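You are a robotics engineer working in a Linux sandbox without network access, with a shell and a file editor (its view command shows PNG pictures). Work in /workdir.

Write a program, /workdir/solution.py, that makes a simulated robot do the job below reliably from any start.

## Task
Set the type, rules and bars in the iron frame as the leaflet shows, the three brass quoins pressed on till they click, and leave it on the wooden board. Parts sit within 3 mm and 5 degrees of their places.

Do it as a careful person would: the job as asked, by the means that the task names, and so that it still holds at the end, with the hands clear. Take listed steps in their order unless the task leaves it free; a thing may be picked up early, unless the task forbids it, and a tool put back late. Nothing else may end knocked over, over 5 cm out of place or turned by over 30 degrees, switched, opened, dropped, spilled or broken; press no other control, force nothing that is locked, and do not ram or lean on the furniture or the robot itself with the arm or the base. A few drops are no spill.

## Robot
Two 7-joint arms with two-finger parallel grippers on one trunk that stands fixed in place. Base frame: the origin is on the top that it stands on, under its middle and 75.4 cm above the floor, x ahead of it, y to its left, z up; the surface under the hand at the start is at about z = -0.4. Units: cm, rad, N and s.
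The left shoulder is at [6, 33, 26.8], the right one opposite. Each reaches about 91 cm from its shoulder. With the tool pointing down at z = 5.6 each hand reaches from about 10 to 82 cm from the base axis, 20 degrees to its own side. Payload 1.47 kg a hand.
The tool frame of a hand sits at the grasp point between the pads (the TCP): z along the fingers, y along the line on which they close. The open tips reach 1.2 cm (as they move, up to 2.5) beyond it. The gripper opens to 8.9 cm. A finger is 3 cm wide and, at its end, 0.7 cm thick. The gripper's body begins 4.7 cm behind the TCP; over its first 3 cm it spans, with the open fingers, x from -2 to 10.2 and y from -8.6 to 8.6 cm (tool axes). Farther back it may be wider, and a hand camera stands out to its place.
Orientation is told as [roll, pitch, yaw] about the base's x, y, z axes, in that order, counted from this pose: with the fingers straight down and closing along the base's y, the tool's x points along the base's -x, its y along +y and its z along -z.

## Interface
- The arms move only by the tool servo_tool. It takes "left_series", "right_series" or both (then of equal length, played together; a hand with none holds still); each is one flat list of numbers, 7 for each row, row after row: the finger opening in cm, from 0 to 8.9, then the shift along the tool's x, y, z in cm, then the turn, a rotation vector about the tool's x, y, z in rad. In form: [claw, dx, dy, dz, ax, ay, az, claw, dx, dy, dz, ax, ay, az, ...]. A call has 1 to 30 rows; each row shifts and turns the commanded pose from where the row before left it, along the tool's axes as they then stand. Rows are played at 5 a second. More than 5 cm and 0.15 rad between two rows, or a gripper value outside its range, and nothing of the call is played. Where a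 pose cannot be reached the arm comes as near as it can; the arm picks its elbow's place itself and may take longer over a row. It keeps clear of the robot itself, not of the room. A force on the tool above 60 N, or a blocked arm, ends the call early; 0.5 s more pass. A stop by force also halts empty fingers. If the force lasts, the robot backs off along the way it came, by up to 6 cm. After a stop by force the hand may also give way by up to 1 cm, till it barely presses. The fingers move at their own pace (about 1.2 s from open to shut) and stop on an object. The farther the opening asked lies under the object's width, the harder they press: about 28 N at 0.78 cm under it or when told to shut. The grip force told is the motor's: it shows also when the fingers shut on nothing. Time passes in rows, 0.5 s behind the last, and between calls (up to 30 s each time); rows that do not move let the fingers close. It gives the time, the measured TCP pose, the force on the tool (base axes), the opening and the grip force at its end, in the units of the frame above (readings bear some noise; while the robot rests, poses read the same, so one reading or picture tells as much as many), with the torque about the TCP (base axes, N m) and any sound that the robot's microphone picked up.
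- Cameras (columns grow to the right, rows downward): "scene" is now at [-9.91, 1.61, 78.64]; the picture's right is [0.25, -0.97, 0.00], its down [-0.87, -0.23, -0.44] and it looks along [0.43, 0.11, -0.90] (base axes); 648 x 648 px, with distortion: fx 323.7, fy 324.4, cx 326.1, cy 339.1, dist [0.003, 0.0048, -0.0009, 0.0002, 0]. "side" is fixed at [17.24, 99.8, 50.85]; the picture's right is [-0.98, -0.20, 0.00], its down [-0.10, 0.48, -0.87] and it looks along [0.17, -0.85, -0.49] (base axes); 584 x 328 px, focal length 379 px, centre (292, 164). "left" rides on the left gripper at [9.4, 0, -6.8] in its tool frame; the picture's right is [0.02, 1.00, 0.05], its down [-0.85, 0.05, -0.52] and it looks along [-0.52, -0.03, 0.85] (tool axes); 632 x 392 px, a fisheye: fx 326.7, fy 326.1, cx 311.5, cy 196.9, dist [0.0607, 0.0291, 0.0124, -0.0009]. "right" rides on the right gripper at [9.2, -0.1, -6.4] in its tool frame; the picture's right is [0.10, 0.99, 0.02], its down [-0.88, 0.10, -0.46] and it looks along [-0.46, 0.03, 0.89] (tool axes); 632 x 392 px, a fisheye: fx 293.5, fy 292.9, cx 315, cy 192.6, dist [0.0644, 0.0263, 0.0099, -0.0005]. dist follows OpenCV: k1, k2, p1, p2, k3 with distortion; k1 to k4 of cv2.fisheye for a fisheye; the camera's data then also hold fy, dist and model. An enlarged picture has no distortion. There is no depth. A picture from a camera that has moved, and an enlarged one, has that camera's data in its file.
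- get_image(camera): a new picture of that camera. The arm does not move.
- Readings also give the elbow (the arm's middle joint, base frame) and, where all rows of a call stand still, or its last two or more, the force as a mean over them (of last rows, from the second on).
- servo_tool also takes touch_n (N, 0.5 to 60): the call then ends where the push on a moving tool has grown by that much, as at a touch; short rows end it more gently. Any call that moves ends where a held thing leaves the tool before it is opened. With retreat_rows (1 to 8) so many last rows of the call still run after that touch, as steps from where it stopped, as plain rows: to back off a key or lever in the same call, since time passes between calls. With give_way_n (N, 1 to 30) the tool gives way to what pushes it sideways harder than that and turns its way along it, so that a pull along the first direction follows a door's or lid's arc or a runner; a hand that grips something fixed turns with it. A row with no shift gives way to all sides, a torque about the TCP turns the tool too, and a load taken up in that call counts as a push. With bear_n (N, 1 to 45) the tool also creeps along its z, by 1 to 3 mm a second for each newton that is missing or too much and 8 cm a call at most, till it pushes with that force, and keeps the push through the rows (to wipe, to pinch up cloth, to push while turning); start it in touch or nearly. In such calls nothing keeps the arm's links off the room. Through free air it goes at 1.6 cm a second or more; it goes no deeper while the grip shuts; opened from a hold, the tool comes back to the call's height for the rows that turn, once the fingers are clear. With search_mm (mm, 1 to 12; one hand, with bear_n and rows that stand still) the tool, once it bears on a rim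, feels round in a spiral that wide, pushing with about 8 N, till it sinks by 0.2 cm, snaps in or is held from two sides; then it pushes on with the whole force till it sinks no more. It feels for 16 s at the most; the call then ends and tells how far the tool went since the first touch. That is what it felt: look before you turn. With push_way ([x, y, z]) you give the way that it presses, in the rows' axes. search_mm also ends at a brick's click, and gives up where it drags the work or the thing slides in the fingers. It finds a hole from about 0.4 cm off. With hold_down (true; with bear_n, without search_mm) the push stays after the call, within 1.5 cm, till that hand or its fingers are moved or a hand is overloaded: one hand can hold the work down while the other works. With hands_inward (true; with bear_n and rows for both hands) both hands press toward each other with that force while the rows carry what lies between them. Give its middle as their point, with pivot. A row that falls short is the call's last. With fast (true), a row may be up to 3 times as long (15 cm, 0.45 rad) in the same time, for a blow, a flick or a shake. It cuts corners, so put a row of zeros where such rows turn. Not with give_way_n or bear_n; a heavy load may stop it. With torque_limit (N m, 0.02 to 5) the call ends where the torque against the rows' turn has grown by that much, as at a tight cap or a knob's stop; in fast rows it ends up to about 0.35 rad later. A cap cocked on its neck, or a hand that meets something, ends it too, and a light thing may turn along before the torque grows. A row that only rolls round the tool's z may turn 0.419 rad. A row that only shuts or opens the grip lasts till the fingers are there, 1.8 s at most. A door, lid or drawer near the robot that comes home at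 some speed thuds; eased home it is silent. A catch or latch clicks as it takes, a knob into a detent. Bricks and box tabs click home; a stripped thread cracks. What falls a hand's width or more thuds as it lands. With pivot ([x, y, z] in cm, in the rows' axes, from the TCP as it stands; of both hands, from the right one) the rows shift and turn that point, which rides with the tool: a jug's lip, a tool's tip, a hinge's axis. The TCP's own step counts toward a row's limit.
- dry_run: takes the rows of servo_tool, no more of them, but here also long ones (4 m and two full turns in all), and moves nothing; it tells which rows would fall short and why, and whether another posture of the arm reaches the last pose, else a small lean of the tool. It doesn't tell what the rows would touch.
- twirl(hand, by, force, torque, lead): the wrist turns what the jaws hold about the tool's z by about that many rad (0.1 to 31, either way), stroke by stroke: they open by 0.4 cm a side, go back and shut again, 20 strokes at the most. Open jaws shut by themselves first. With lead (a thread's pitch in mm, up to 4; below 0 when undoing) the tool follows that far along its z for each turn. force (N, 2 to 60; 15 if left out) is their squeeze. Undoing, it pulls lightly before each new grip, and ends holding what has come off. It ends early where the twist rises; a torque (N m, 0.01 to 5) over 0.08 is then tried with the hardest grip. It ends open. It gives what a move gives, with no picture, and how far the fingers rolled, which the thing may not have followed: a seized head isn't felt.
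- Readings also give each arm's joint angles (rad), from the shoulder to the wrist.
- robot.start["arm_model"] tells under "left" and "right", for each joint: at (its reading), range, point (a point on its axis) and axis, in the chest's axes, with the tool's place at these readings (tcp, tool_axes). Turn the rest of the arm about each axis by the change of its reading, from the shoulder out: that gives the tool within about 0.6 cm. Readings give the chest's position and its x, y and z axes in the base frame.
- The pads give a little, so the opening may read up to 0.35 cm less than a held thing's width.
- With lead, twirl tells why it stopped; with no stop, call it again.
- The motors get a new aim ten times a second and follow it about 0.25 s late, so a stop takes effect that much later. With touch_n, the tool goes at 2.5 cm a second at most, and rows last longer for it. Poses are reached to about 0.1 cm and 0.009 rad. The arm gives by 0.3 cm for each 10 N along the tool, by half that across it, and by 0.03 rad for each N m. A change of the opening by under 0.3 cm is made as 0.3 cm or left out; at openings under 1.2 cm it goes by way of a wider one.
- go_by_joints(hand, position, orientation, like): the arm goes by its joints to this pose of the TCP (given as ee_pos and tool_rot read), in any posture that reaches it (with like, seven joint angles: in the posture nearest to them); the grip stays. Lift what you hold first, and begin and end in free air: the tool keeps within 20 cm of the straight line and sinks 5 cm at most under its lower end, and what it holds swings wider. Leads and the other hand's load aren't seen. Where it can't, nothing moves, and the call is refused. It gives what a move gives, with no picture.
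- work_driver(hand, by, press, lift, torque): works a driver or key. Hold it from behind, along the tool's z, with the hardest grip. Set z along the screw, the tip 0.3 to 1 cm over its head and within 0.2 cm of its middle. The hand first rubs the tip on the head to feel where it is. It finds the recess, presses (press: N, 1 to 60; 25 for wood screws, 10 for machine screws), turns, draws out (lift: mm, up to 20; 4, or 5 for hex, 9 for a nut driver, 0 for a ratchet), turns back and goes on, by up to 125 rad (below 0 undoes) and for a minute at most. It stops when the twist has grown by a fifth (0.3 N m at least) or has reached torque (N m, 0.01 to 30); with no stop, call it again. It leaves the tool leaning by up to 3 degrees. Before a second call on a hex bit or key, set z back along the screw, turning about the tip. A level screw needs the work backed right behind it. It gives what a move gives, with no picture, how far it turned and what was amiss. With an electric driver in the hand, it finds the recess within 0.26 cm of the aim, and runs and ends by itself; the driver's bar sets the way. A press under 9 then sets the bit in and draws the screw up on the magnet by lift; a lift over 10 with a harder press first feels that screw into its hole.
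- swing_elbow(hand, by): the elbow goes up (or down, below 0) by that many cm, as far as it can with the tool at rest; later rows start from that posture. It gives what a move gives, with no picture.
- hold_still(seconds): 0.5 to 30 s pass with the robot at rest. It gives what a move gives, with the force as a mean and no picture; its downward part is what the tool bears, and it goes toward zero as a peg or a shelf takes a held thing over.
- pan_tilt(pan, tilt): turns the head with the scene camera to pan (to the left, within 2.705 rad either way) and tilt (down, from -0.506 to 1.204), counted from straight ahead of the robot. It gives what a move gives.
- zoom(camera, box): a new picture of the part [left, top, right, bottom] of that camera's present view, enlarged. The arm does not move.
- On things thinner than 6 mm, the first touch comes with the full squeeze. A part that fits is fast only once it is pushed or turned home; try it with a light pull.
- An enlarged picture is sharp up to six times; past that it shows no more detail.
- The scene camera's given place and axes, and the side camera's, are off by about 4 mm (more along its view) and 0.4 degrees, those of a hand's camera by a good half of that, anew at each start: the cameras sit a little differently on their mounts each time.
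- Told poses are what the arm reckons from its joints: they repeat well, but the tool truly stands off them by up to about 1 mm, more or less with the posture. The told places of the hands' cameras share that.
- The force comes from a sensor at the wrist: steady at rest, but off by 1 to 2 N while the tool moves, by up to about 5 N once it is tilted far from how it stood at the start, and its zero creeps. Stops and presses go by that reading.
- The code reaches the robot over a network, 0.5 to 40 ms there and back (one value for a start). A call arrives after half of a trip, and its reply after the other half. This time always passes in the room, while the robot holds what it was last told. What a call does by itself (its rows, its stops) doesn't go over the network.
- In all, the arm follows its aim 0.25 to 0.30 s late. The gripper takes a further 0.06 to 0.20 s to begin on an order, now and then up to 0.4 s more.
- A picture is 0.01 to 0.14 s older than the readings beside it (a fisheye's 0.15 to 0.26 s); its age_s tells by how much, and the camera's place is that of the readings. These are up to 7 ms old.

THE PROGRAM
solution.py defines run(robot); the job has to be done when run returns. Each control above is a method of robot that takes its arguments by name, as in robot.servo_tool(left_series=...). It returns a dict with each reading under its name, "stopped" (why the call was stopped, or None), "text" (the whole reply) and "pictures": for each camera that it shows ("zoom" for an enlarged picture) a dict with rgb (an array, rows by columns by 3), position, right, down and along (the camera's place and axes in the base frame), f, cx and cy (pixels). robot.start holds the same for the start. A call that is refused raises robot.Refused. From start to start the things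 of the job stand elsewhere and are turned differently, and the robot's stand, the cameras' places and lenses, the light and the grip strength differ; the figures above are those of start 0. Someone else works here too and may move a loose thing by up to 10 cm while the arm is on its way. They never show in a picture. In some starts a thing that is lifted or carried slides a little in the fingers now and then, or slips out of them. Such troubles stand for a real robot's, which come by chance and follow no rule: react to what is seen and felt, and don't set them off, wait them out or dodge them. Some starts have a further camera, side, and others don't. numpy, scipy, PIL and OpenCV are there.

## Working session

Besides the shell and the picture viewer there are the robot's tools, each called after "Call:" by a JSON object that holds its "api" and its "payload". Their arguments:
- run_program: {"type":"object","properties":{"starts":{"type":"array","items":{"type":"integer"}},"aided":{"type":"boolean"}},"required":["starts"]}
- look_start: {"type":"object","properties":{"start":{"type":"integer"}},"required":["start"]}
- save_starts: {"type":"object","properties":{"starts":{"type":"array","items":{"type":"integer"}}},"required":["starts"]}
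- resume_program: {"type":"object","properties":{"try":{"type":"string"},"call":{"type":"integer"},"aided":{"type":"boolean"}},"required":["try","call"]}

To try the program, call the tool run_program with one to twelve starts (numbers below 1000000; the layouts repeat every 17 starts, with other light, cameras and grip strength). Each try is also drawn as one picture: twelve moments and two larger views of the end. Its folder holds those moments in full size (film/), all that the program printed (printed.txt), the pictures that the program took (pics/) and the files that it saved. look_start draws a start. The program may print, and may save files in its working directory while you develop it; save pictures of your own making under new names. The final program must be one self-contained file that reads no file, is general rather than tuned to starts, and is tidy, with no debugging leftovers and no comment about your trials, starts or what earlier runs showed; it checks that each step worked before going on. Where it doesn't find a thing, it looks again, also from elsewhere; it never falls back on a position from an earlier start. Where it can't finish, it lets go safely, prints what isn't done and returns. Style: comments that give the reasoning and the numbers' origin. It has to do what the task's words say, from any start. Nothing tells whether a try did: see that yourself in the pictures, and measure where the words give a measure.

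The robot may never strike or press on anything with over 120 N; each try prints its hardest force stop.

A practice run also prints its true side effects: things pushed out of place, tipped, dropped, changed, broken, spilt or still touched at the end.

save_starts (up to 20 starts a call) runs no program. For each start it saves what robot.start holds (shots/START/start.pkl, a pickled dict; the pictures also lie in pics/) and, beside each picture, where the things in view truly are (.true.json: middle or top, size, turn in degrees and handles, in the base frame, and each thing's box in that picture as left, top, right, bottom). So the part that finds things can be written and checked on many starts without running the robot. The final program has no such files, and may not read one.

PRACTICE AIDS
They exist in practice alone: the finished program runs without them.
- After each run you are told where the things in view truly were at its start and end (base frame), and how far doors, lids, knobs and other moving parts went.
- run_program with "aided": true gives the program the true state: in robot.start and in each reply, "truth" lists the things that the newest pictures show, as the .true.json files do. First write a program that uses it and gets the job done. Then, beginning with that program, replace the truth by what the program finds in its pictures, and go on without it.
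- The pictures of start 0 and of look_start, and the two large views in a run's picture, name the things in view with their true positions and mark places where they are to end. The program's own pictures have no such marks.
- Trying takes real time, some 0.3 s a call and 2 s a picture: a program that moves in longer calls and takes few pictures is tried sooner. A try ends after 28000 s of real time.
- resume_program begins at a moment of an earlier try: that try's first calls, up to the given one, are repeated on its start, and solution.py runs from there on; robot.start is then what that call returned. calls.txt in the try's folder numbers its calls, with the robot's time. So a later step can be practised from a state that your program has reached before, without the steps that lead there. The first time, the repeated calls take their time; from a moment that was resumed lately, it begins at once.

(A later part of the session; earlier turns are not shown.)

```bash
cd /workdir && cat src/g_job.py src/z_dev.py
```

```text
# ---------------------------------------------------------------- the job

OVERHANG = 1.75         # of a rule past the line: room for the fingers, yet short of the pin
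RIM = FRAME_SIZE[2] - BED
SLACK = 0.2             # two thirds of the 3 mm allowed; the rest is for the camera's error


class Job(Handler):
    """Sets the parts one after the other."""

    # -- bringing a part into the frame

    def bring(self, home):
        """Carry the held part over its place.

        Gives the tool's pose there, and the two ways home: along the closing line and across it.
        """
        grasp, part = self.held
        self.follow_frame(grasp.arm, self.carry(self.frame @ shifted(home, (0.8, -0.8, 0))))
        tool = self.frame @ home @ inverse(part.pose)
        return tool, *sorted((self.frame[:3, :3] @ way for way in HOMEWARD),
                             key=lambda way: -abs(way @ tool[:3, 1]))

    def set_down(self, home):
        """Stand the held type or rule as near its place as leaves the fingers room."""
        (arm, _, width, _, _), part = self.held

        def merit(pose):
            boxes = [part.shape.box(pose @ part.pose), *finger_boxes(pose, width + RELEASE, width)]
            return min(least_gap(boxes, solids, sideways=True), spare) - 0.03 * abs(pose - tool).sum()

        asides = [OVERHANG - 0.15] if part.kind == "rule" else np.arange(0.25, 2.4, 0.1)
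        for spare in (0.22, 0.45, 0.7):
            tool, closing, across = self.bring(home)
            solids = self.solids(tool[:3, 3], 14)
            down = max((shifted(tool, -back * closing - aside * across)
                        for back in np.arange(1.1, 2.6, 0.05) for aside in asides), key=merit)
            if self.lower(shifted(down, -0.15 * across)) < 0.8:
                break
        else:
            raise Trouble(f"the {part.kind} does not come down to the frame's floor")
        if part.kind in TYPE:
            # Up to the neighbour, but for the fingers: rising, they would roll it over if they touched.
            start = shifted(arm.aim, 0.06 * Z)
            for slide in np.linspace(spare + 0.15, 0, 9):
                end = shifted(start, slide * across)
                if least_gap(finger_boxes(end, width), solids, sideways=True) > 0.28:
                    break
            arm.feel(end, step=0.15)
        return self.release(BED)

    def lay_bar(self, home):
        """Lay a bar down past the end of the lines, since no finger fits between it and the type.

        The hand comes as low as the rim allows, tipped so that the bar's far end already
        stands on the floor.  Let go from higher up, a bar may roll onto its side.
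        """
        (arm, _, width, _, _), part = self.held

        def merit(pose):
            box = part.shape.box(pose @ part.pose)
            room = min(least_gap([box], solids), least_gap(finger_boxes(pose, width + 0.2), solids, True))
            return 9 * min(room, spare) + room / 9 - box.top

        for spare in (0.2, 0.3, 0.4):
            tool, closing, across = self.bring(home)
            solids = self.solids(tool[:3, 3], 18)
            ends = apply(self.frame @ home, np.outer((-0.5, 0.5), X * part.shape.size[0]))
            far, near = sorted(ends, key=lambda end: -np.linalg.norm(end - tool[:3, 3]))
            down = max((make_pose(far - back * closing - aside * across,
                                  turn(np.cross(unit(near - far), Z * tip - closing * skew)))
                        @ shifted(tool, -far) for back, aside, skew, tip in itertools.product(
                            (0.27, 0.45), (0.5, 1.6, 1.8, 1.9), (0, 0.04, 0.08), np.arange(0, 0.25, 0.01))),
                       key=merit)
            if self.lower(down) < 0.6:
                return self.release(BED)
        raise Trouble(f"the {part.kind} does not come down beside the type")

    # -- sliding it home

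    def offsets(self, part, place):
        """How far a part in the frame still has to go along the two ways home, and its twist."""
        pose = inverse(self.frame) @ part.pose
        twist = part.shape.period and wrap(yaw_of(pose) - yaw_of(place.pose), part.shape.period)
        return HOMEWARD @ (place.pose - pose)[:3, 3], twist

    def able(self, arm, options):
        """Of (cost, pose) options the cheapest in reach, and the arm for it: this one, if it can."""
        for arm in sorted(self.arms, key=lambda other: other is not arm):
            for _, pose in sorted(options, key=lambda option: option[0] + arm.effort(option[1])):
                if self.reaches(arm, pose):
                    self.make_way(arm)
                    return arm, pose
        raise Trouble("no hand reaches that place in the frame")

    def stroke(self, arm, part, place):
        """The arm, start, way, run-up and length of the next push, with the inside of one finger.

        The hand is tipped so that the other finger passes over the type, and only
        the edge of the tip bears on the part, low enough not to topple it.
        """
        gaps, twist = self.offsets(part, place)
        # A twisted part is squared against the neighbour along its longer side.
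        long_side = abs(place.pose[:2, :2]) @ part.shape.size[:2]
        which = np.argmax(gaps + abs(twist) * long_side[::-1] / 2)
        if part.shape.stuff == "hardwood" and gaps.max() < SLACK:
            which = np.argmin(long_side)
        way, box = self.frame[:3, :3] @ HOMEWARD[which], part.box()
        aside, lead = np.cross(way, Z), 0.3 + min(FINGER_HALF, long_side[1 - which] / 2) * abs(twist)
        behind = np.r_[box.middle[:2], box.foot] - way * (long_side[which] / 2 + lead)
        solids, options = self.solids(box.middle, 12, part), {-1: [], 1: []}
        play = 2.0 if long_side[1 - which] > 5 else 1.2
        for side, (high, tip), shift in itertools.product(
                (-1, 1), ((0.45, 0.31), (0.9, 0.26), (1.25, 0.2), (1.85, 0.15)),
                np.arange(-play, play + 0.1, 0.2)):
            if high > part.shape.size[2]:
                continue
            axes = turn(aside * tip) @ tool_axes(np.arctan2(-side * way[0], side * way[1]))
            edge = behind + Z * high + aside * shift
            start = make_pose(edge - axes @ (0, -side * WIDE / 2, tip_reach(WIDE)), axes)
            room = min(least_gap(finger_boxes(shifted(start, way * gone), WIDE), solids, True)
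                       for gone in (0, max(0, lead + gaps[which] - 0.3)))
            options[side].append((0.2 * (high ** 2 + abs(shift)) - 5 * min(room, 0.25), start))
        options = [min(sided, key=lambda option: option[0]) for sided in options.values()]
        return *self.able(arm, options), way, lead, gaps[which]

    def push(self, arm, part, place):
        """Push the part one way till it meets its neighbour; gives the arm and that way."""
        arm, start, way, lead, gap = self.stroke(arm, part, place)
        if arm.travel(shifted(start, Z * 2.4), start[2, 3] + 3.5, WIDE):
            arm.feel(start, step=0.5)
        if mismatch(arm.pose, start)[0] > 0.35:
            raise Trouble(f"the finger did not get behind the {part.kind}")
        if arm.reply["stopped"]:
            arm.rise(0.1)       # it is deep enough, but must not scrape along what it has met
            start = arm.aim
        # The finger aims a little past the place; a bar also has to close up the lines before it.
        home = shifted(start, way * (lead + gap))
        beyond = 0.25 if part.shape.stuff == "hardwood" else 0.12
        arm.feel(shifted(home, -0.28 * way), shifted(home, beyond * way), step=(0.35, 0.15))
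        part.pose = shifted(part.pose, way * min(gap, (arm.pose - start)[:3, 3] @ way - lead))
        back = shifted(arm.aim, -0.3 * way)
        arm.move(back, shifted(back, Z * 3.5), step=1.5, rest=2)
        return arm, way

    def end_grip(self, arm, rule):
        """The arm and its pose for holding the last 1.3 cm of a rule, with the tips on the rim."""
        outward = rule.pose[:3, 0] * np.sign(rule.pose[:3, 0] @ self.frame[:3, 0])
        spot = (rule.pose[:3, 3] + outward * (rule.shape.size[0] / 2 + FINGER_HALF - 1.3)
                + Z * (RIM + tip_reach(1)))
        return self.able(arm, [(0, make_pose(spot, tool_axes(yaw_of(rule.pose) + yaw)))
                               for yaw in (0, PI)])

    def draw_up(self, arm, rule, place):
        """A rule topples if it is pushed far sideways, so it is drawn up to the line by its end."""
        (along, across), twist = self.offsets(rule, place)
        (arm, tool), width = self.end_grip(arm, rule), rule.shape.size[1]
        arm.travel(shifted(tool, Z * 1.5), tool[2, 3] + 2.5, width + 1)
        arm.grip(width + 1)
        arm.feel(tool, step=0.2)
        arm.grip(width - SQUEEZE / 2)
        if not arm.holds(width):
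            raise Trouble("the fingers did not close on the rule's end")
        out = make_pose(arm.aim[:3, 3] + self.frame[:3, 0] * (OVERHANG - along) + Z * 0.1,
                        turn(-Z * twist) @ tool[:3, :3])
        rule.pose = self.frame @ shifted(place.pose, X * OVERHANG)
        way = self.frame[:3, 1]
        end = shifted(out, way * ((rule.pose - out)[:3, 3] @ way + 0.05))
        arm.feel(out, shifted(end, -0.3 * way), end, step=(0.3, 0.3, 0.12))
        arm.grip(width + 0.6)
        arm.move(shifted(arm.aim, Z * 2.5), step=1.0)
        return arm

    def slide_home(self, arm, part, place):
        """Push the part towards the red corner till it is seen to be in its place.

        A quoin has only 1 mm to spare, so the last push on a bar has to be against the type.
        """
        self.subject, bar, snug = part, part.shape.stuff == "hardwood", False
        for pushes in range(7):
            gaps, _ = self.offsets(part, place)
            if not pushes or part.kind == "rule":
                far = part.kind == "rule" and gaps[1] > 0.55
                arm, over = self.end_grip(arm, part) if far else self.stroke(arm, part, place)[:2]
                arm.travel(shifted(over, Z * 3.5), over[2, 3] + 3.5, WIDE)
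            view, felt = arm.look(), part.pose
            self.follow_frame(arm, view)
            if not (self.measure(arm, view, part, 0.4) or self.measure(arm, view, part, 2)):
                raise Trouble(f"the {part.kind} is not where it was put")
            if snug:
                # The type's shadow on the bar, some 5 mm wide, can pass for its edge: touch goes first.
                across = np.clip((inverse(part.pose) @ felt)[1, 3], -0.6, 0.6)
                part.pose = part.pose @ flat_pose(0, across, 0)
            gaps, twist = self.offsets(part, place)
            log("    GAPS", part.kind, gaps.round(2), np.degrees(twist).round(1))
            # What has been pushed against its neighbours again and again may use the whole allowance.
            slack = SLACK if pushes < 5 else 0.32
            in_place = abs(gaps).max() < slack and abs(twist) < slack / 5   # 2.3 degrees at first
            if in_place and (snug or not bar):
                self.loose.remove(part)
                self.set[place] = Part(part.kind, inverse(self.frame) @ part.pose)
                if any(self.disturbed([view], part.box())):
                    self.check_set(self.look_around(part.pose[:3, 3])[1], part.box())
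                return
            if part.kind == "rule" and gaps[1] > 0.55:
                arm = self.draw_up(arm, part, place)
            else:
                arm, way = self.push(arm, part, place)
                snug = bar and abs(way @ part.pose[:3, 1]) > 0.7
        raise Trouble(f"the {part.kind} does not go home")

    # -- locking up

    def put_on_pin(self, home):
        """The hole takes the pin from 1.5 mm off, so tries 2 mm apart leave no gap."""
        (arm, _, width, _, _), part = self.held
        self.follow_frame(arm, self.carry(self.frame @ home))
        seat = self.frame @ home @ inverse(part.pose)
        tries = [0.2 * np.array([i + j / 2, j * 0.87, 0]) for i in range(-2, 3) for j in range(-2, 3)]
        arm.move(shifted(seat, Z * 3), step=1.5)
        for offset in sorted(tries, key=np.linalg.norm)[:19]:
            arm.move(shifted(seat, offset + Z * 1.9), step=1.0)
            arm.feel(shifted(seat, offset - Z * 0.2), step=0.2)
            log("    QUOIN", offset.round(2), round(arm.pose[2, 3] - seat[2, 3], 2))
            if not arm.holds(width):
                raise Trouble("the quoin left the fingers")
            if arm.pose[2, 3] - seat[2, 3] < 0.45:
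                return self.release(BED, 0.6)
            arm.rise(0.6)
        # Either it sits askew in the fingers or the bar beside the pin is not quite home.
        for place, bar in list(self.set.items()):
            if bar.shape.stuff == "hardwood" and bar.box().distance(home[:3, 3]) < 1.5:
                self.loosen(place, self.frame @ bar.pose)
        raise Trouble("the quoin does not go down on its pin")

    def press_home(self, arm, part, place, clicks):
        """The pads cannot pass on enough force, so the shut fingertips press on the knob."""
        self.subject = part
        knob = apply(self.frame @ place.pose, Z * (place.shape.size[2] + tip_reach(0)))
        knob = make_pose(knob, tool_axes(heading_of(arm.aim)))
        arm.travel(shifted(knob, Z * 1.2), knob[2, 3] + 1.2, 0)
        arm.grip(0)
        for most in (44, 50):       # a push fit takes up to 42 N
            if arm.clicks == clicks:
                if arm.feel(shifted(knob, -Z * 0.4), step=0.15):
                    raise Trouble("the quoin is not on its pin")
                log("    PRESS", round(arm.pose[2, 3] - knob[2, 3], 2))
                arm.press(most)
                arm.move(shifted(knob, Z * 1.2), step=0.6)
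        arm.rise(2)
        if arm.clicks == clicks:
            raise Trouble("the quoin does not click")
        self.loose.remove(part)
        self.set[place] = place

    # -- the steps

    def fetch(self, parts, place):
        """Take whichever of the parts the fingers can get at."""
        goals = [self.frame @ place.pose @ flat_pose(0, 0, 0, yaw)
                 for yaw in np.arange(0, 6, place.shape.period or PI / 3)]
        for part in parts[:-1]:
            try:
                return self.take(part, goals)
            except Hemmed:
                continue
        return self.take(parts[-1], goals)

    def nearly_home(self, part, place):
        gaps, twist = self.offsets(part, place)
        near = abs(gaps).max() < 0.4 if part.kind == "quoin" else abs(gaps - 1).max() < 1.5
        return near and abs(twist) < 0.3 and part.face_up() and self.lies_flat(part)

    def advance(self, place, anew):
        """Do the next thing towards filling the place; `anew` takes up even a part that is near it."""
        parts = sorted((part for part in self.loose if part.kind == place.kind),
                       key=lambda part: mismatch(part.pose, self.frame)[0])
        if not parts:
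            return self.search(place.kind, self.frame[:3, 3])
        inside = Box(self.frame, (*CORNER, 0), (*-CORNER, 9))
        strays = [part for part in self.loose if part.box().gap(inside) < 0]
        part = min(parts, key=lambda part: (not self.nearly_home(part, place), part not in strays))
        for other in strays:
            if other is not part:
                return self.move_aside(other)
        if not part.face_up():
            return self.move_aside(part, turning=True)
        if self.nearly_home(part, place) and not anew:
            arm = self.nearest_arm(part.pose[:3, 3])
            clicks = arm.clicks
        else:
            grasp = self.fetch(strays or [part for part in parts if part.face_up()], place)
            arm, clicks = grasp.arm, grasp.arm.clicks
            put = {"wood": self.set_down, "hardwood": self.lay_bar, "brass": self.put_on_pin}
            part = put[place.shape.stuff](inverse(self.frame) @ grasp.goal)
        if place.kind == "quoin":
            return self.press_home(arm, part, place, clicks)
        return self.slide_home(arm, part, place)

    def open_places(self):
        return [place for place in PLACES if place not in self.set]

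    def work(self):
        """Fill the places in order, giving up on one after a dozen moves."""
        moves, troubles, upset = Counter(), Counter(), False
        while self.open_places() and moves[self.open_places()[0]] < 12:
            place = self.open_places()[0]
            log("=====", place.kind, moves[place])
            try:
                if upset:
                    self.recover()
                    upset = False
                    continue
                if not moves[place]:
                    for arm in self.arms:
                        arm.mishaps = []
                try:
                    self.advance(place, anew=troubles[place] % 3 == 2)
                except Hemmed:
                    self.make_room(self.subject)
            except Trouble as trouble:
                print(trouble)
                troubles[place] += 1
                upset = True
            moves[place] += 1


def run(robot):
    job = Job(robot)
    try:
        job.get_ready()
        job.work()
    except Exception as reason:     # whatever went wrong, the hands have to let go and stand off
        print(reason)
    job.let_go()
    if job.open_places():
        print("Not set:", ", ".join(place.kind for place in job.open_places()))
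    else:
        print("The forme is set and all three quoins have clicked.")



# ======== development logging (not part of the final program)
import time as _t, builtins as _b, pickle as _p, traceback as _tb
_N=[0]; _AB=[]; _LIM=900
def log(*a):
    with open('log.txt','a') as f: _b.print(*a,file=f)
def print(*a): log('PRINT',*a)
def P(p):
    if p is None: return None
    return '(%.2f %.2f %.2f y%.1f t%.0f)'%(*p[:3,3],np.degrees(yaw_of(p)),np.degrees(np.arccos(np.clip(p[2,2],-1,1))))
def _name(shape): return [k for k,v in SHAPES.items() if v is shape][0]
class Spy:
    def __init__(s,r): s._r=r; s.start=r.start; s.Refused=r.Refused
    def __getattr__(s,n):
        f=getattr(s._r,n)
        def g(**k):
            _N[0]+=1
            if _t.process_time()>_LIM and not _AB: _AB.append(1); raise Lost('DEV ABORT')
            try: r=f(**k)
            except s._r.Refused as e: log('#%d'%_N[0],n,'REFUSED',e); raise
            hs=[h for h in('left','right') if h+'_series' in k or k.get('hand')==h]
            ex=[l[:170] for l in r['text'].split('\n') if not l.startswith(('left_','right_','chest','head ','clock','left joints','right joints'))]
            o={a:b for a,b in k.items() if 'series' not in a and a!='box'}
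            if hs and n!='dry_run':
                for h in hs: log('#%d'%_N[0],r['clock'],h[0].upper(),r[h+'_ee_pos'],np.degrees(r[h+'_tool_rot']).round().astype(int).tolist(),'F',r[h+'_wrist_force'],'w',r[h+'_grip_width'],r[h+'_gripper_force'],'J',np.round(r[h+'_joint angles'],1)[[0,2,6]].tolist(),o or '',ex or '','ST' if r['stopped'] else '')
            else: log('#%d'%_N[0],n,o or '',ex if n=='dry_run' else '')
            for pic in r.get('pictures',{}).values(): pic['call']=_N[0]
            return r
        return g
def _wrap(owner,name,say):
    f=owner[name] if isinstance(owner,dict) else getattr(owner,name)
    def g(*a,**k):
        t=_t.process_time(); r=f(*a,**k); m=say(r,*a,**k)
        if m: log('   ',name,m,'%.1fs'%(_t.process_time()-t))
        return r
    if isinstance(owner,dict): owner[name]=g
    else: setattr(owner,name,g)
def _rel(r,view,shape,pose,*a,**k):
    with open('fits.pkl','ab') as f: _p.dump((view.picture.get('call'),view.eye,view.axes,_name(shape),pose,r[0],r[1],[(b.axes,b.middle,b.half) for b in [*view.blocks,*(a[1] if len(a)>1 else [])]]),f)
    if a[0]==3: return
    return '%s %s %.2f d%.2f'%(_name(shape),P(r[0]),r[1],np.linalg.norm((r[0]-pose)[:3,3]))
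_wrap(globals(),'relocate',_rel)
_wrap(Bench,'calibrate_arm',lambda r,s,a:'%s %s %s'%(a.camera_error[:3].round(2),np.degrees(a.camera_error[3:]).round(2),P(s.frame)))
_wrap(Bench,'survey',lambda r,s,*a:'missing %s '%list(s.missing().elements())+' '.join(p.kind+P(p.pose) for p in s.loose))
_wrap(Handler,'choose_grasp',lambda r,s,p,*a:'%s h%.0f tilt%.0f w%.1f o%.2f %s'%(r.arm.name,np.degrees(heading_of(r.pose)),np.degrees(np.arcsin(r.pose[2,0])),r.width,r.opening,P(p.pose)))
_sp=Job.advance
def _set_part(s,*a,**k):
    st={k:v for k,v in s.__dict__.items() if k in('frame','board','level','head_error')}
    st.update(loose=[(p.kind,p.pose) for p in s.loose],set=[(p.kind,p.pose) for p in s.set.values()],arms=[{k:({a:b for a,b in v.items() if a!='pictures'} if k=='reply' else v) for k,v in m.__dict__.items() if k in('reply','aim','claw','clicks','camera_error','level','wrist_sense')} for m in s.arms])
    with open('state.pkl','ab') as f: _p.dump((_N[0],st),f)
    return _sp(s,*a,**k)
Job.advance=_set_part
_wrap(Bench,'look_for',lambda r,s,*a:'%s %s %.2f'%(a[0],P(r[0].pose),r[2]))
for _n in ('hand_over','put_aside','drag_clear','make_room','move_aside','check_set'):
    def _mk(f,n):
        def g(*a,**k): log('  >>',n,[x.kind for x in a if isinstance(x,Part)]); return f(*a,**k)
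        return g
    setattr(Job,_n,_mk(getattr(Job,_n),_n))
_lg=Job.let_go
def _let_go(s):
    _lg(s)
    if s.frame is not None and s.arms[1].level is not None:
        arm,views=s.look_around(s.frame[:3,3]); o=[]
        s.frame=refine(views,SHAPES['frame'],shifted(s.frame,Z*(arm.level-s.frame[2,3])),FLAT,s.contents(s.frame,.1),(.2,.15,.1))
        for place,part in s.set.items():
            if not part.shape.ink:
                w=s.frame@place.pose; p=refine(views,part.shape,s.frame@part.pose,ANY_HEIGHT,s.in_the_way(part,w)); o.append((inverse(s.frame)@p-place.pose)[:3,3].round(2).tolist())
        log('FINAL',len(s.set),o); _b.print('set',len(s.set)); arm.park()
Job.let_go=_let_go
_run=run
def run(robot):
    t=_t.time()
    try: _run(Spy(robot))
    except Exception: log(_tb.format_exc()); _b.print('CRASH',_tb.format_exc()[-400:])
    log('real',round(_t.time()-t),'cpu',round(_t.process_time()))
```

```bash
cd /workdir && cat src/e_bench.py
```

```text
# ---------------------------------------------------------------- what lies where

class Part:
    """A part.  Its pose is in the base frame or, while it is held or set, the tool's or frame's."""

    def __init__(self, kind, pose):
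        self.kind, self.shape, self.pose = kind, SHAPES[kind], pose

    def box(self, grow=0.0):
        return self.shape.box(self.pose, grow)

    def face_up(self):
        return self.pose[2, 2] > abs(self.pose[2, :2]).max()


def leaflet():
    """The parts at their places in the frame, in the order of the leaflet's steps 2 to 10."""
    places, down = [], 0.0

    def put(kind, right, down, yaw=0.0):
        places.append(Part(kind, flat_pose(CORNER[0] + right, CORNER[1] - down, BED, yaw)))

    for line in ("rule", "star,N,E,P,O,star", "rule", "O,I,D,U,T,S", "rule"):
        right = 0.0
        for kind in line.split(","):
            width, depth, _ = SHAPES[kind].size
            put(kind, right + width / 2, down + depth / 2)
            right += width
        down += depth
    half = SHAPES["long bar"].size[1] / 2
    put("long bar", right / 2, down + half)
    put("short bar", right + half, down / 2, PI / 2)
    return places + [Part("quoin", flat_pose(x, y, BED)) for x, y in PINS]


PLACES = leaflet()


class Bench:
    """Keeps track of the frame, the loose parts and the parts that are set."""

    def __init__(self, robot):
        self.robot = robot
        self.arms = [Arm(robot, name) for name in SHOULDERS]
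        self.frame, self.board, self.fixtures = None, None, []
        self.level = 0.5        # the board's top, good to 1 cm until it has been felt
        self.head_error = np.zeros(3)
        self.loose, self.set = [], {}       # the latter by their places
        self.subject = None     # the part that was last worked on, where it was last known

    # -- solids

    def walls(self):
        x, y, top = np.array(FRAME_SIZE) * (0.5, 0.5, 1)
        return [Box(self.frame, (s * x, s * y, 0), (s * a, s * b, top))
                for a, b in ((-x, y - WALL), (x - WALL, -y)) for s in (-1, 1)]

    def pins(self):
        return [Box(self.frame, (a - PIN_RADIUS, b - PIN_RADIUS, 0),
                    (a + PIN_RADIUS, b + PIN_RADIUS, BED + PIN_HIGH)) for a, b in PINS]

    def ground(self):
        """The frame's floor, the board and the table."""
        return [Box(self.frame, (*CORNER, 0), (*-CORNER, BED)),
                Box(self.board, (*-BOARD_HALF, -BOARD_THICK), (*BOARD_HALF, 0)),
                Box(self.board, (-99, -99, -9), (99, 99, -BOARD_THICK))]

    def contents(self, frame, grow=0.0):
        return [part.shape.box(frame @ part.pose, grow) for part in self.set.values()]

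    def solids(self, near, within, but=None, grow=0.0):
        """The pieces of the frame and the parts, except `but`, that lie around a point."""
        parts = [*self.loose, *self.set.values()]
        boxes = [part.box(grow) for part in self.loose] + self.contents(self.frame, grow)
        boxes = [box for box, part in zip(boxes, parts) if part is not but]
        return [box for box in boxes + self.walls() + self.pins() if box.distance(near) < within]

    def in_the_way(self, part, pose):
        """What may hide some of a part at that pose from a camera."""
        box = part.shape.box(pose)
        return [other for other in self.solids(box.middle, 12, part, -0.12) if other.gap(box) < 3]

    def in_frame(self, point):
        return (abs(apply(inverse(self.frame), point)[:2]) < abs(CORNER)).all()

    def floors(self, point):
        """The heights over the board at which a thing there may stand."""
        if self.in_frame(point):
            return np.array([BED])
        well_on = (abs(apply(inverse(self.board), point)[:2]) < BOARD_HALF - 2).all()
        return np.array([0] if well_on else [0, -BOARD_THICK])

    def lies_flat(self, part):
        box = part.box()
        return (box.upper_face()[1][2] > 0.9999
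                and abs(self.level + self.floors(box.middle) - box.foot).min() < 0.3)

    def make_way(self, arm):
        for other in self.arms:
            if other is not arm:
                other.park()

    def nearest_arm(self, point):
        arm = min(self.arms, key=lambda arm: np.linalg.norm(point[:2] - arm.shoulder))
        self.make_way(arm)
        return arm

    # -- searching; each view comes with the spots in it to search, and how far around them

    def head_views(self):
        for arm in self.arms:
            arm.park(0.15)      # turned farther out, a shoulder would hide the board from the head
        self.robot.pan_tilt(pan=0.0, tilt=1.15)
        head, views = View(self.robot.get_image(camera="scene")["pictures"]["scene"]), []
        for middle in (0, 38, -38):
            # Enlarged to 56 cm a side, a picture has about ten pixels to the cm.
            corners = head.project(np.array([(x, middle + y, 2) for x in (-3, 53) for y in (-27, 27)]))
            box = np.clip([corners.min(0), corners.max(0)], 0, head.log.shape[1::-1])
            picture = self.robot.zoom(camera="scene", box=box.ravel().tolist())["pictures"]["zoom"]
            view = View(picture)
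            view.eye += self.head_error
            views.append((view, [(x, middle + y) for x in (12, 38) for y in (-11, 11)], 13))
        return views

    def hand_views(self):
        """The arms' bases hide what lies behind them, so the hands look back from outside."""
        for bearing in (0.45, -0.35, 1.2, -1.1):
            for arm in self.arms:
                out = turn(Z * arm.side * bearing) @ X
                self.make_way(arm)
                arm.travel(make_pose((*(arm.shoulder + 27 * out[:2]), 26),
                                     tool_axes(arm.side * bearing + PI)), 20)
                rows, columns = arm.lens["rgb"].shape[:2]
                view = arm.look([0.2 * columns, 0.0, 0.8 * columns, 0.6 * rows])
                yield view, [arm.shoulder + (far * out + aside * np.cross(Z, out))[:2]
                             for far in (13, 30) for aside in (-9, 9)], 11

    def find_frame(self, views):
        shape = SHAPES["frame"]
        for view, spots, reach in itertools.chain(views, self.hand_views()):
            starts = [pose @ flat_pose(0, 0, 0, yaw) for spot in spots for yaw in (0, PI)
                      for pose, _ in guesses([view], shape, (*spot, self.level), reach, {}, most=2)]
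            pose, score = best(relocate(view, shape, pose, 1, self.contents(pose, 0.1))
                               for pose in starts)
            if score > 0.3:
                pose, score = find_height(view, shape, pose, self.contents(pose, 0.1))
            if score > 0.55:
                return pose
        raise Trouble("the iron frame is nowhere to be seen")

    def missing(self):
        return Counter(p.kind for p in PLACES) - Counter(p.kind for p in [*self.loose, *self.set])

    def has_room(self, part):
        """Whether a part could stand there; what shows behind the board is print on the leaflet."""
        box = part.box()
        x, y, _ = apply(inverse(self.board), box.middle)
        taken = [other.box() for other in self.loose] + [SHAPES["frame"].box(self.frame)]
        return (y < 16 or abs(x) > 27) and least_gap([box], taken) > -0.45

    def discover(self, view, spots, reach):
        """What in a view may be a missing part that stands upright, with a rank for each."""
        for spot in spots:
            plans = {}
            for kind in self.missing():
                shape = SHAPES[kind]
                for pose, _ in guesses([view], shape, (*spot, self.level), reach, plans, most=6):
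                    part = Part(kind, pose)
                    if self.has_room(part):
                        part.pose, score = fit(view, shape, pose, self.in_the_way(part, pose))
                        # A bar fits on a rule, the short bar on the long: the richer shape goes first.
                        if score > SURE:
                            yield score + 0.12 * bool(shape.ink) + 0.02 * shape.size[0], part, view

    def survey(self, views):
        """Find the missing parts that stand round the frame, first in these views from the head."""
        known, found = self.loose, []
        for batch in itertools.chain([views], zip(self.hand_views())):
            self.loose = list(known)
            found += [find for search in batch for find in self.discover(*search)]
            for _, part, view in sorted(found, key=lambda find: -find[0]):
                if self.has_room(part):
                    if part.kind in TYPE:
                        part = Part(*read_letter(view, part.pose, self.in_the_way(part, part.pose)))
                    if part.kind in self.missing():
                        self.loose.append(part)
            if not self.missing():
                break

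    # -- looking closely

    def follow_frame(self, arm, view):
        """Measure the frame anew in a hand's view.

        Where only one of its ends shows, it also fits a wall's thickness off,
        so a jump has to fit far better than staying.
        """
        shape, pose = SHAPES["frame"], shifted(self.frame, Z * (arm.level - self.frame[2, 3]))
        blocks = [part.box(0.1) for part in self.loose if part.box().gap(shape.box(pose)) < 3]
        blocks += self.contents(pose, 0.1)
        near, far = (relocate(view, shape, pose, reach, blocks) for reach in (0.4, 2))
        pose, score = far if far[1] > near[1] + 0.2 else near
        if score < 0.3:
            raise Trouble("the frame is not where it was")
        self.frame = pose

    def measure(self, arm, view, part, reach=1.3):
        """Measure a loose part anew in a hand's view; False if it is not there."""
        blocks, box = self.in_the_way(part, part.pose), part.box()
        fixed = [other for other in self.contents(self.frame) + self.walls() if other.gap(box) < 3]
        rises = arm.level + self.floors(box.middle) - box.foot if self.lies_flat(part) else [0]
        pose, score = best(relocate(view, part.shape, shifted(part.pose, Z * rise), reach, blocks,
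                                    possible=lambda p: least_gap([part.shape.box(p)], fixed) > -0.3)
                           for rise in rises)
        if score > LIKELY:
            part.pose = pose
        return score > LIKELY

    def inspect(self, arm, part):
        """Look at a loose part and what lies round it."""
        view = arm.look()
        if not self.measure(arm, view, part):
            raise Trouble(f"the {part.kind} is not where it was")
        if part.kind in TYPE and part.face_up() and self.lies_flat(part):
            blocks = self.in_the_way(part, part.pose)
            kind, part.pose = read_letter(view, part.pose, blocks)
            if kind != part.kind:
                if likeness(view, kind, part.pose, blocks) > 0.7:
                    # Its namesake must then be misread too, and is to be looked for again.
                    self.loose = [p for p in self.loose if p.kind != kind] + [Part(kind, part.pose)]
                raise Trouble(f"what was taken for the {part.kind} looks like the {kind}")
        for other in self.loose:
            if (other is not part and other.box().gap(part.box()) < 3.5
                    and in_sight(view, other.shape, other.pose) > (0.3 if other.shape.slender else 0.7)):
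                self.measure(arm, view, other)

    def look_around(self, spot):
        """Views of a spot from three sides."""
        arm, views = self.nearest_arm(spot), []
        stand = make_pose(arm.turning_spot(np.r_[spot[:2], HIGH]))
        for winding in sorted((PI - 2, PI, PI + 2), reverse=bool(arm.polar(arm.aim)[2] > PI)):
            arm.travel(make_pose(stand[:3, 3], tool_axes(arm.polar(stand)[0] + winding)), HIGH, WIDE)
            views.append(arm.look())
        return arm, views

    def look_for(self, kind, spot):
        """Search round a spot for a part, however it lies; gives it, the views, and a score."""
        shape, (arm, views) = SHAPES[kind], self.look_around(spot)
        for other in self.loose:
            view = max(views, key=lambda view: in_sight(view, other.shape, other.pose))
            if other.box().distance(spot) < 10 and in_sight(view, other.shape, other.pose) > 0.7:
                self.measure(arm, view, other)
        walls, others = self.walls(), [part.box() for part in self.loose] + self.contents(self.frame)

        def doubt(box):
            # It cannot float, nor be in the floor or a wall, but it may have knocked a part aside.
            core = Box(make_pose(box.middle), [-0.2] * 3, [0.2] * 3)
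            over = box.foot - arm.level - self.floors(box.middle)
            to_wall, to_part = least_gap([box], walls), least_gap([box], others)
            # Mostly it comes to lie flat on a floor, though no rule stands on its strip.
            propped = (box.upper_face()[1][2] < 0.995 or abs(over).min() > 0.3
                       or kind == "rule" and box.axes[2, 2] < -0.7)
            return (max(0, -0.4 - over.max(), min(*over, to_wall, to_part) - 0.4)
                    + max(0, -0.25 - to_wall) + 0.2 * max(0, -0.2 - to_part) + 0.06 * propped
                    + (least_gap([core], others + self.fixtures[1:]) < 0))

        levels = arm.level + np.r_[-BOARD_THICK, np.linspace(0, BED + TYPE_HIGH, 6)]
        solids = self.solids(spot, 25, grow=-0.12)
        pose, score = find_fallen(views, kind, spot, 12, levels, solids, doubt)
        for level in arm.level + self.floors(shape.box(pose).middle):
            distance, angle = mismatch(levelled(shape, pose, level), pose)
            if distance < 0.35 and angle < 0.13:
                pose = levelled(shape, pose, level)
        return Part(kind, pose), views, score

    def likely_spots(self, kind, last):
        """Where a part was last, then where it is seen standing, then all over the board."""
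        yield last
        known = len(self.loose)
        self.survey(self.head_views())
        for part in self.loose[known:]:
            if part.kind == kind:
                self.loose.remove(part)
                yield part.pose[:3, 3]
        spots = apply(self.board, list(itertools.product(range(-40, 41, 20), (-26, -8, 9), [0])))
        yield from sorted(spots[spots[:, 0] > 0], key=lambda spot: np.linalg.norm(spot - last))

    def search(self, kind, last):
        """Find a part again.  The longer nothing better turns up, the less sure a find need be.

        The least scores lie just above what stray edges get for a letter, a quoin and a bar.
        """
        finds, least = [], 0.66 if kind in TYPE else 0.53 if kind == "quoin" else 0.58
        for spot in self.likely_spots(kind, last):
            part, views, score = self.look_for(kind, spot)
            unmoved = np.linalg.norm(part.box().middle - last) < 0.7
            finds.append(((part, views), score + 0.1 * unmoved))
            (part, views), score = best(finds)
            if score > max(least, 0.72 - 0.04 * len(finds)):
                # If it lies behind the board, the leaflet stands farther back than was allowed for.
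                card = self.fixtures[0]
                card.middle += self.board[:3, 1] * max(0, 1.5 - card.gap(part.box()))
                self.loose.append(part)
                self.subject = part
                return self.check_set(views, part.box())
        raise Lost(f"the {kind} is nowhere to be seen")

    def disturbed(self, views, near):
        """The places near a block whose parts these views show shifted or toppled.

        Only the last two that were set can topple; the others hold each other up.
        """
        for place, part in self.set.items():
            shape, was = part.shape, self.frame @ part.pose
            blocks = self.in_the_way(part, was)
            clear = [view for view in views if in_sight(view, shape, was, blocks) > 0.5]
            if not clear or not shape.period or shape.box(was).gap(near) > 3:
                continue
            # Amid its neighbours a block has hardly any edges, but its letter still shows.
            if part.kind in TYPE and max(likeness(v, part.kind, was, blocks) for v in clear) > 0.45:
                continue
            stays = max(fit(view, shape, was, blocks)[1] for view in clear)
            pose, score = best(relocate(view, shape, was, 2, blocks) for view in clear)
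            gaps = HOMEWARD @ (part.pose - inverse(self.frame) @ pose)[:3, 3]
            if score > max(LIKELY, stays + 0.15) and gaps.max() > 0.4 and gaps.min() > -0.3:
                yield place, pose
            elif stays < 0.35 and place in list(self.set)[-2:]:
                yield from ((later, self.frame @ self.set[later].pose) for later in self.set
                            if PLACES.index(later) >= PLACES.index(place) and later.shape.period)

    def loosen(self, place, pose):
        del self.set[place]
        self.loose.append(Part(place.kind, pose))

    def check_set(self, views, near):
        """What has been knocked out of its place counts as loose again."""
        for place, pose in dict(self.disturbed(views, near)).items():
            self.loosen(place, pose)

    # -- getting ready

    def calibrate_arm(self, arm):
        """Feel the frame's floor, then look at the frame from four sides to true the camera."""
        shape = SHAPES["frame"]

        def look_from(quarter, height, aside):
            axes = tool_axes(yaw_of(self.frame) + PI / 2 + arm.side * quarter * PI / 2)
            arm.travel(make_pose(self.frame[:3, 3] + axes @ (2.5, aside, -height), axes), 10, WIDE)
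            return arm.look()

        self.make_way(arm)
        views = [look_from(0.4, 17, 0)]
        pose, score = find_height(views[0], shape, self.frame)
        if score < LIKELY:
            raise Trouble("the frame is not where it was seen")
        self.frame = pose
        floor = make_pose(apply(pose, (0, 0, BED + tip_reach(2))), arm.aim[:3, :3])
        arm.move(shifted(floor, Z * 3), claw=2, step=2.5)
        if arm.feel(shifted(floor, Z), shifted(floor, -1.5 * Z), step=(0.45, 0.12)):
            raise Trouble("the frame's floor was not felt")
        level = arm.pose[2, 3] - tip_reach(2) - BED
        arm.move(shifted(floor, Z * 5))
        if abs(level - pose[2, 3]) > 1.3:
            raise Trouble("the frame's floor is not at the height at which it was seen")
        self.level = arm.level = self.frame[2, 3] = level
        views += [look_from(*stand) for stand in ((1, 12, 4), (2, 9, -4), (2, 16, 5), (3, 12, 3))]
        if min(in_sight(view, shape, self.frame) for view in views) < 0.2:
            raise Trouble("the hand cannot look at the frame from all sides")
        result, score = best(calibrate(views, self.frame, shift)
                             for shift in itertools.product(np.linspace(-0.5, 0.5, 5), repeat=3))
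        if score < 0.5:
            raise Trouble("the views of the frame do not agree")
        arm.camera_error, self.frame = result

    def get_ready(self):
        views = self.head_views()
        self.frame = seen = self.find_frame(views)
        # The frame is laid out 2 cm short of the middle of the 82 x 30 cm board, and the leaflet
        # leans back behind that.  The other fixtures are the head's pole and its foot.
        self.board = self.frame @ flat_pose(0, 2, 0)
        self.fixtures = [
            Box(self.board @ make_pose((0, 16.5, 0), turn(-X * 0.25)), (-27, 0, -2), (27, 50, 45)),
            Box(np.eye(4), (-9, -3, 7), (7, 3, 30)), Box(np.eye(4), (-7, -5.5, -2), (5.5, 5.5, 9))]
        for arm in self.arms:
            arm.fixtures = self.fixtures
            for tries_left in (2, 1, 0):
                try:
                    self.calibrate_arm(arm)
                    break
                except Trouble:
                    if not tries_left:
                        raise
                    views = self.head_views()
                    self.frame = seen = self.find_frame(views)
        self.board[2, 3] = self.level
        # The head's camera may be a centimetre off; the frame, as the hands saw it, tells how.
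        self.head_error = np.clip((self.frame - seen)[:3, 3], -2, 2)
        for view, _, _ in views:
            view.eye += self.head_error
        self.survey(views)
```

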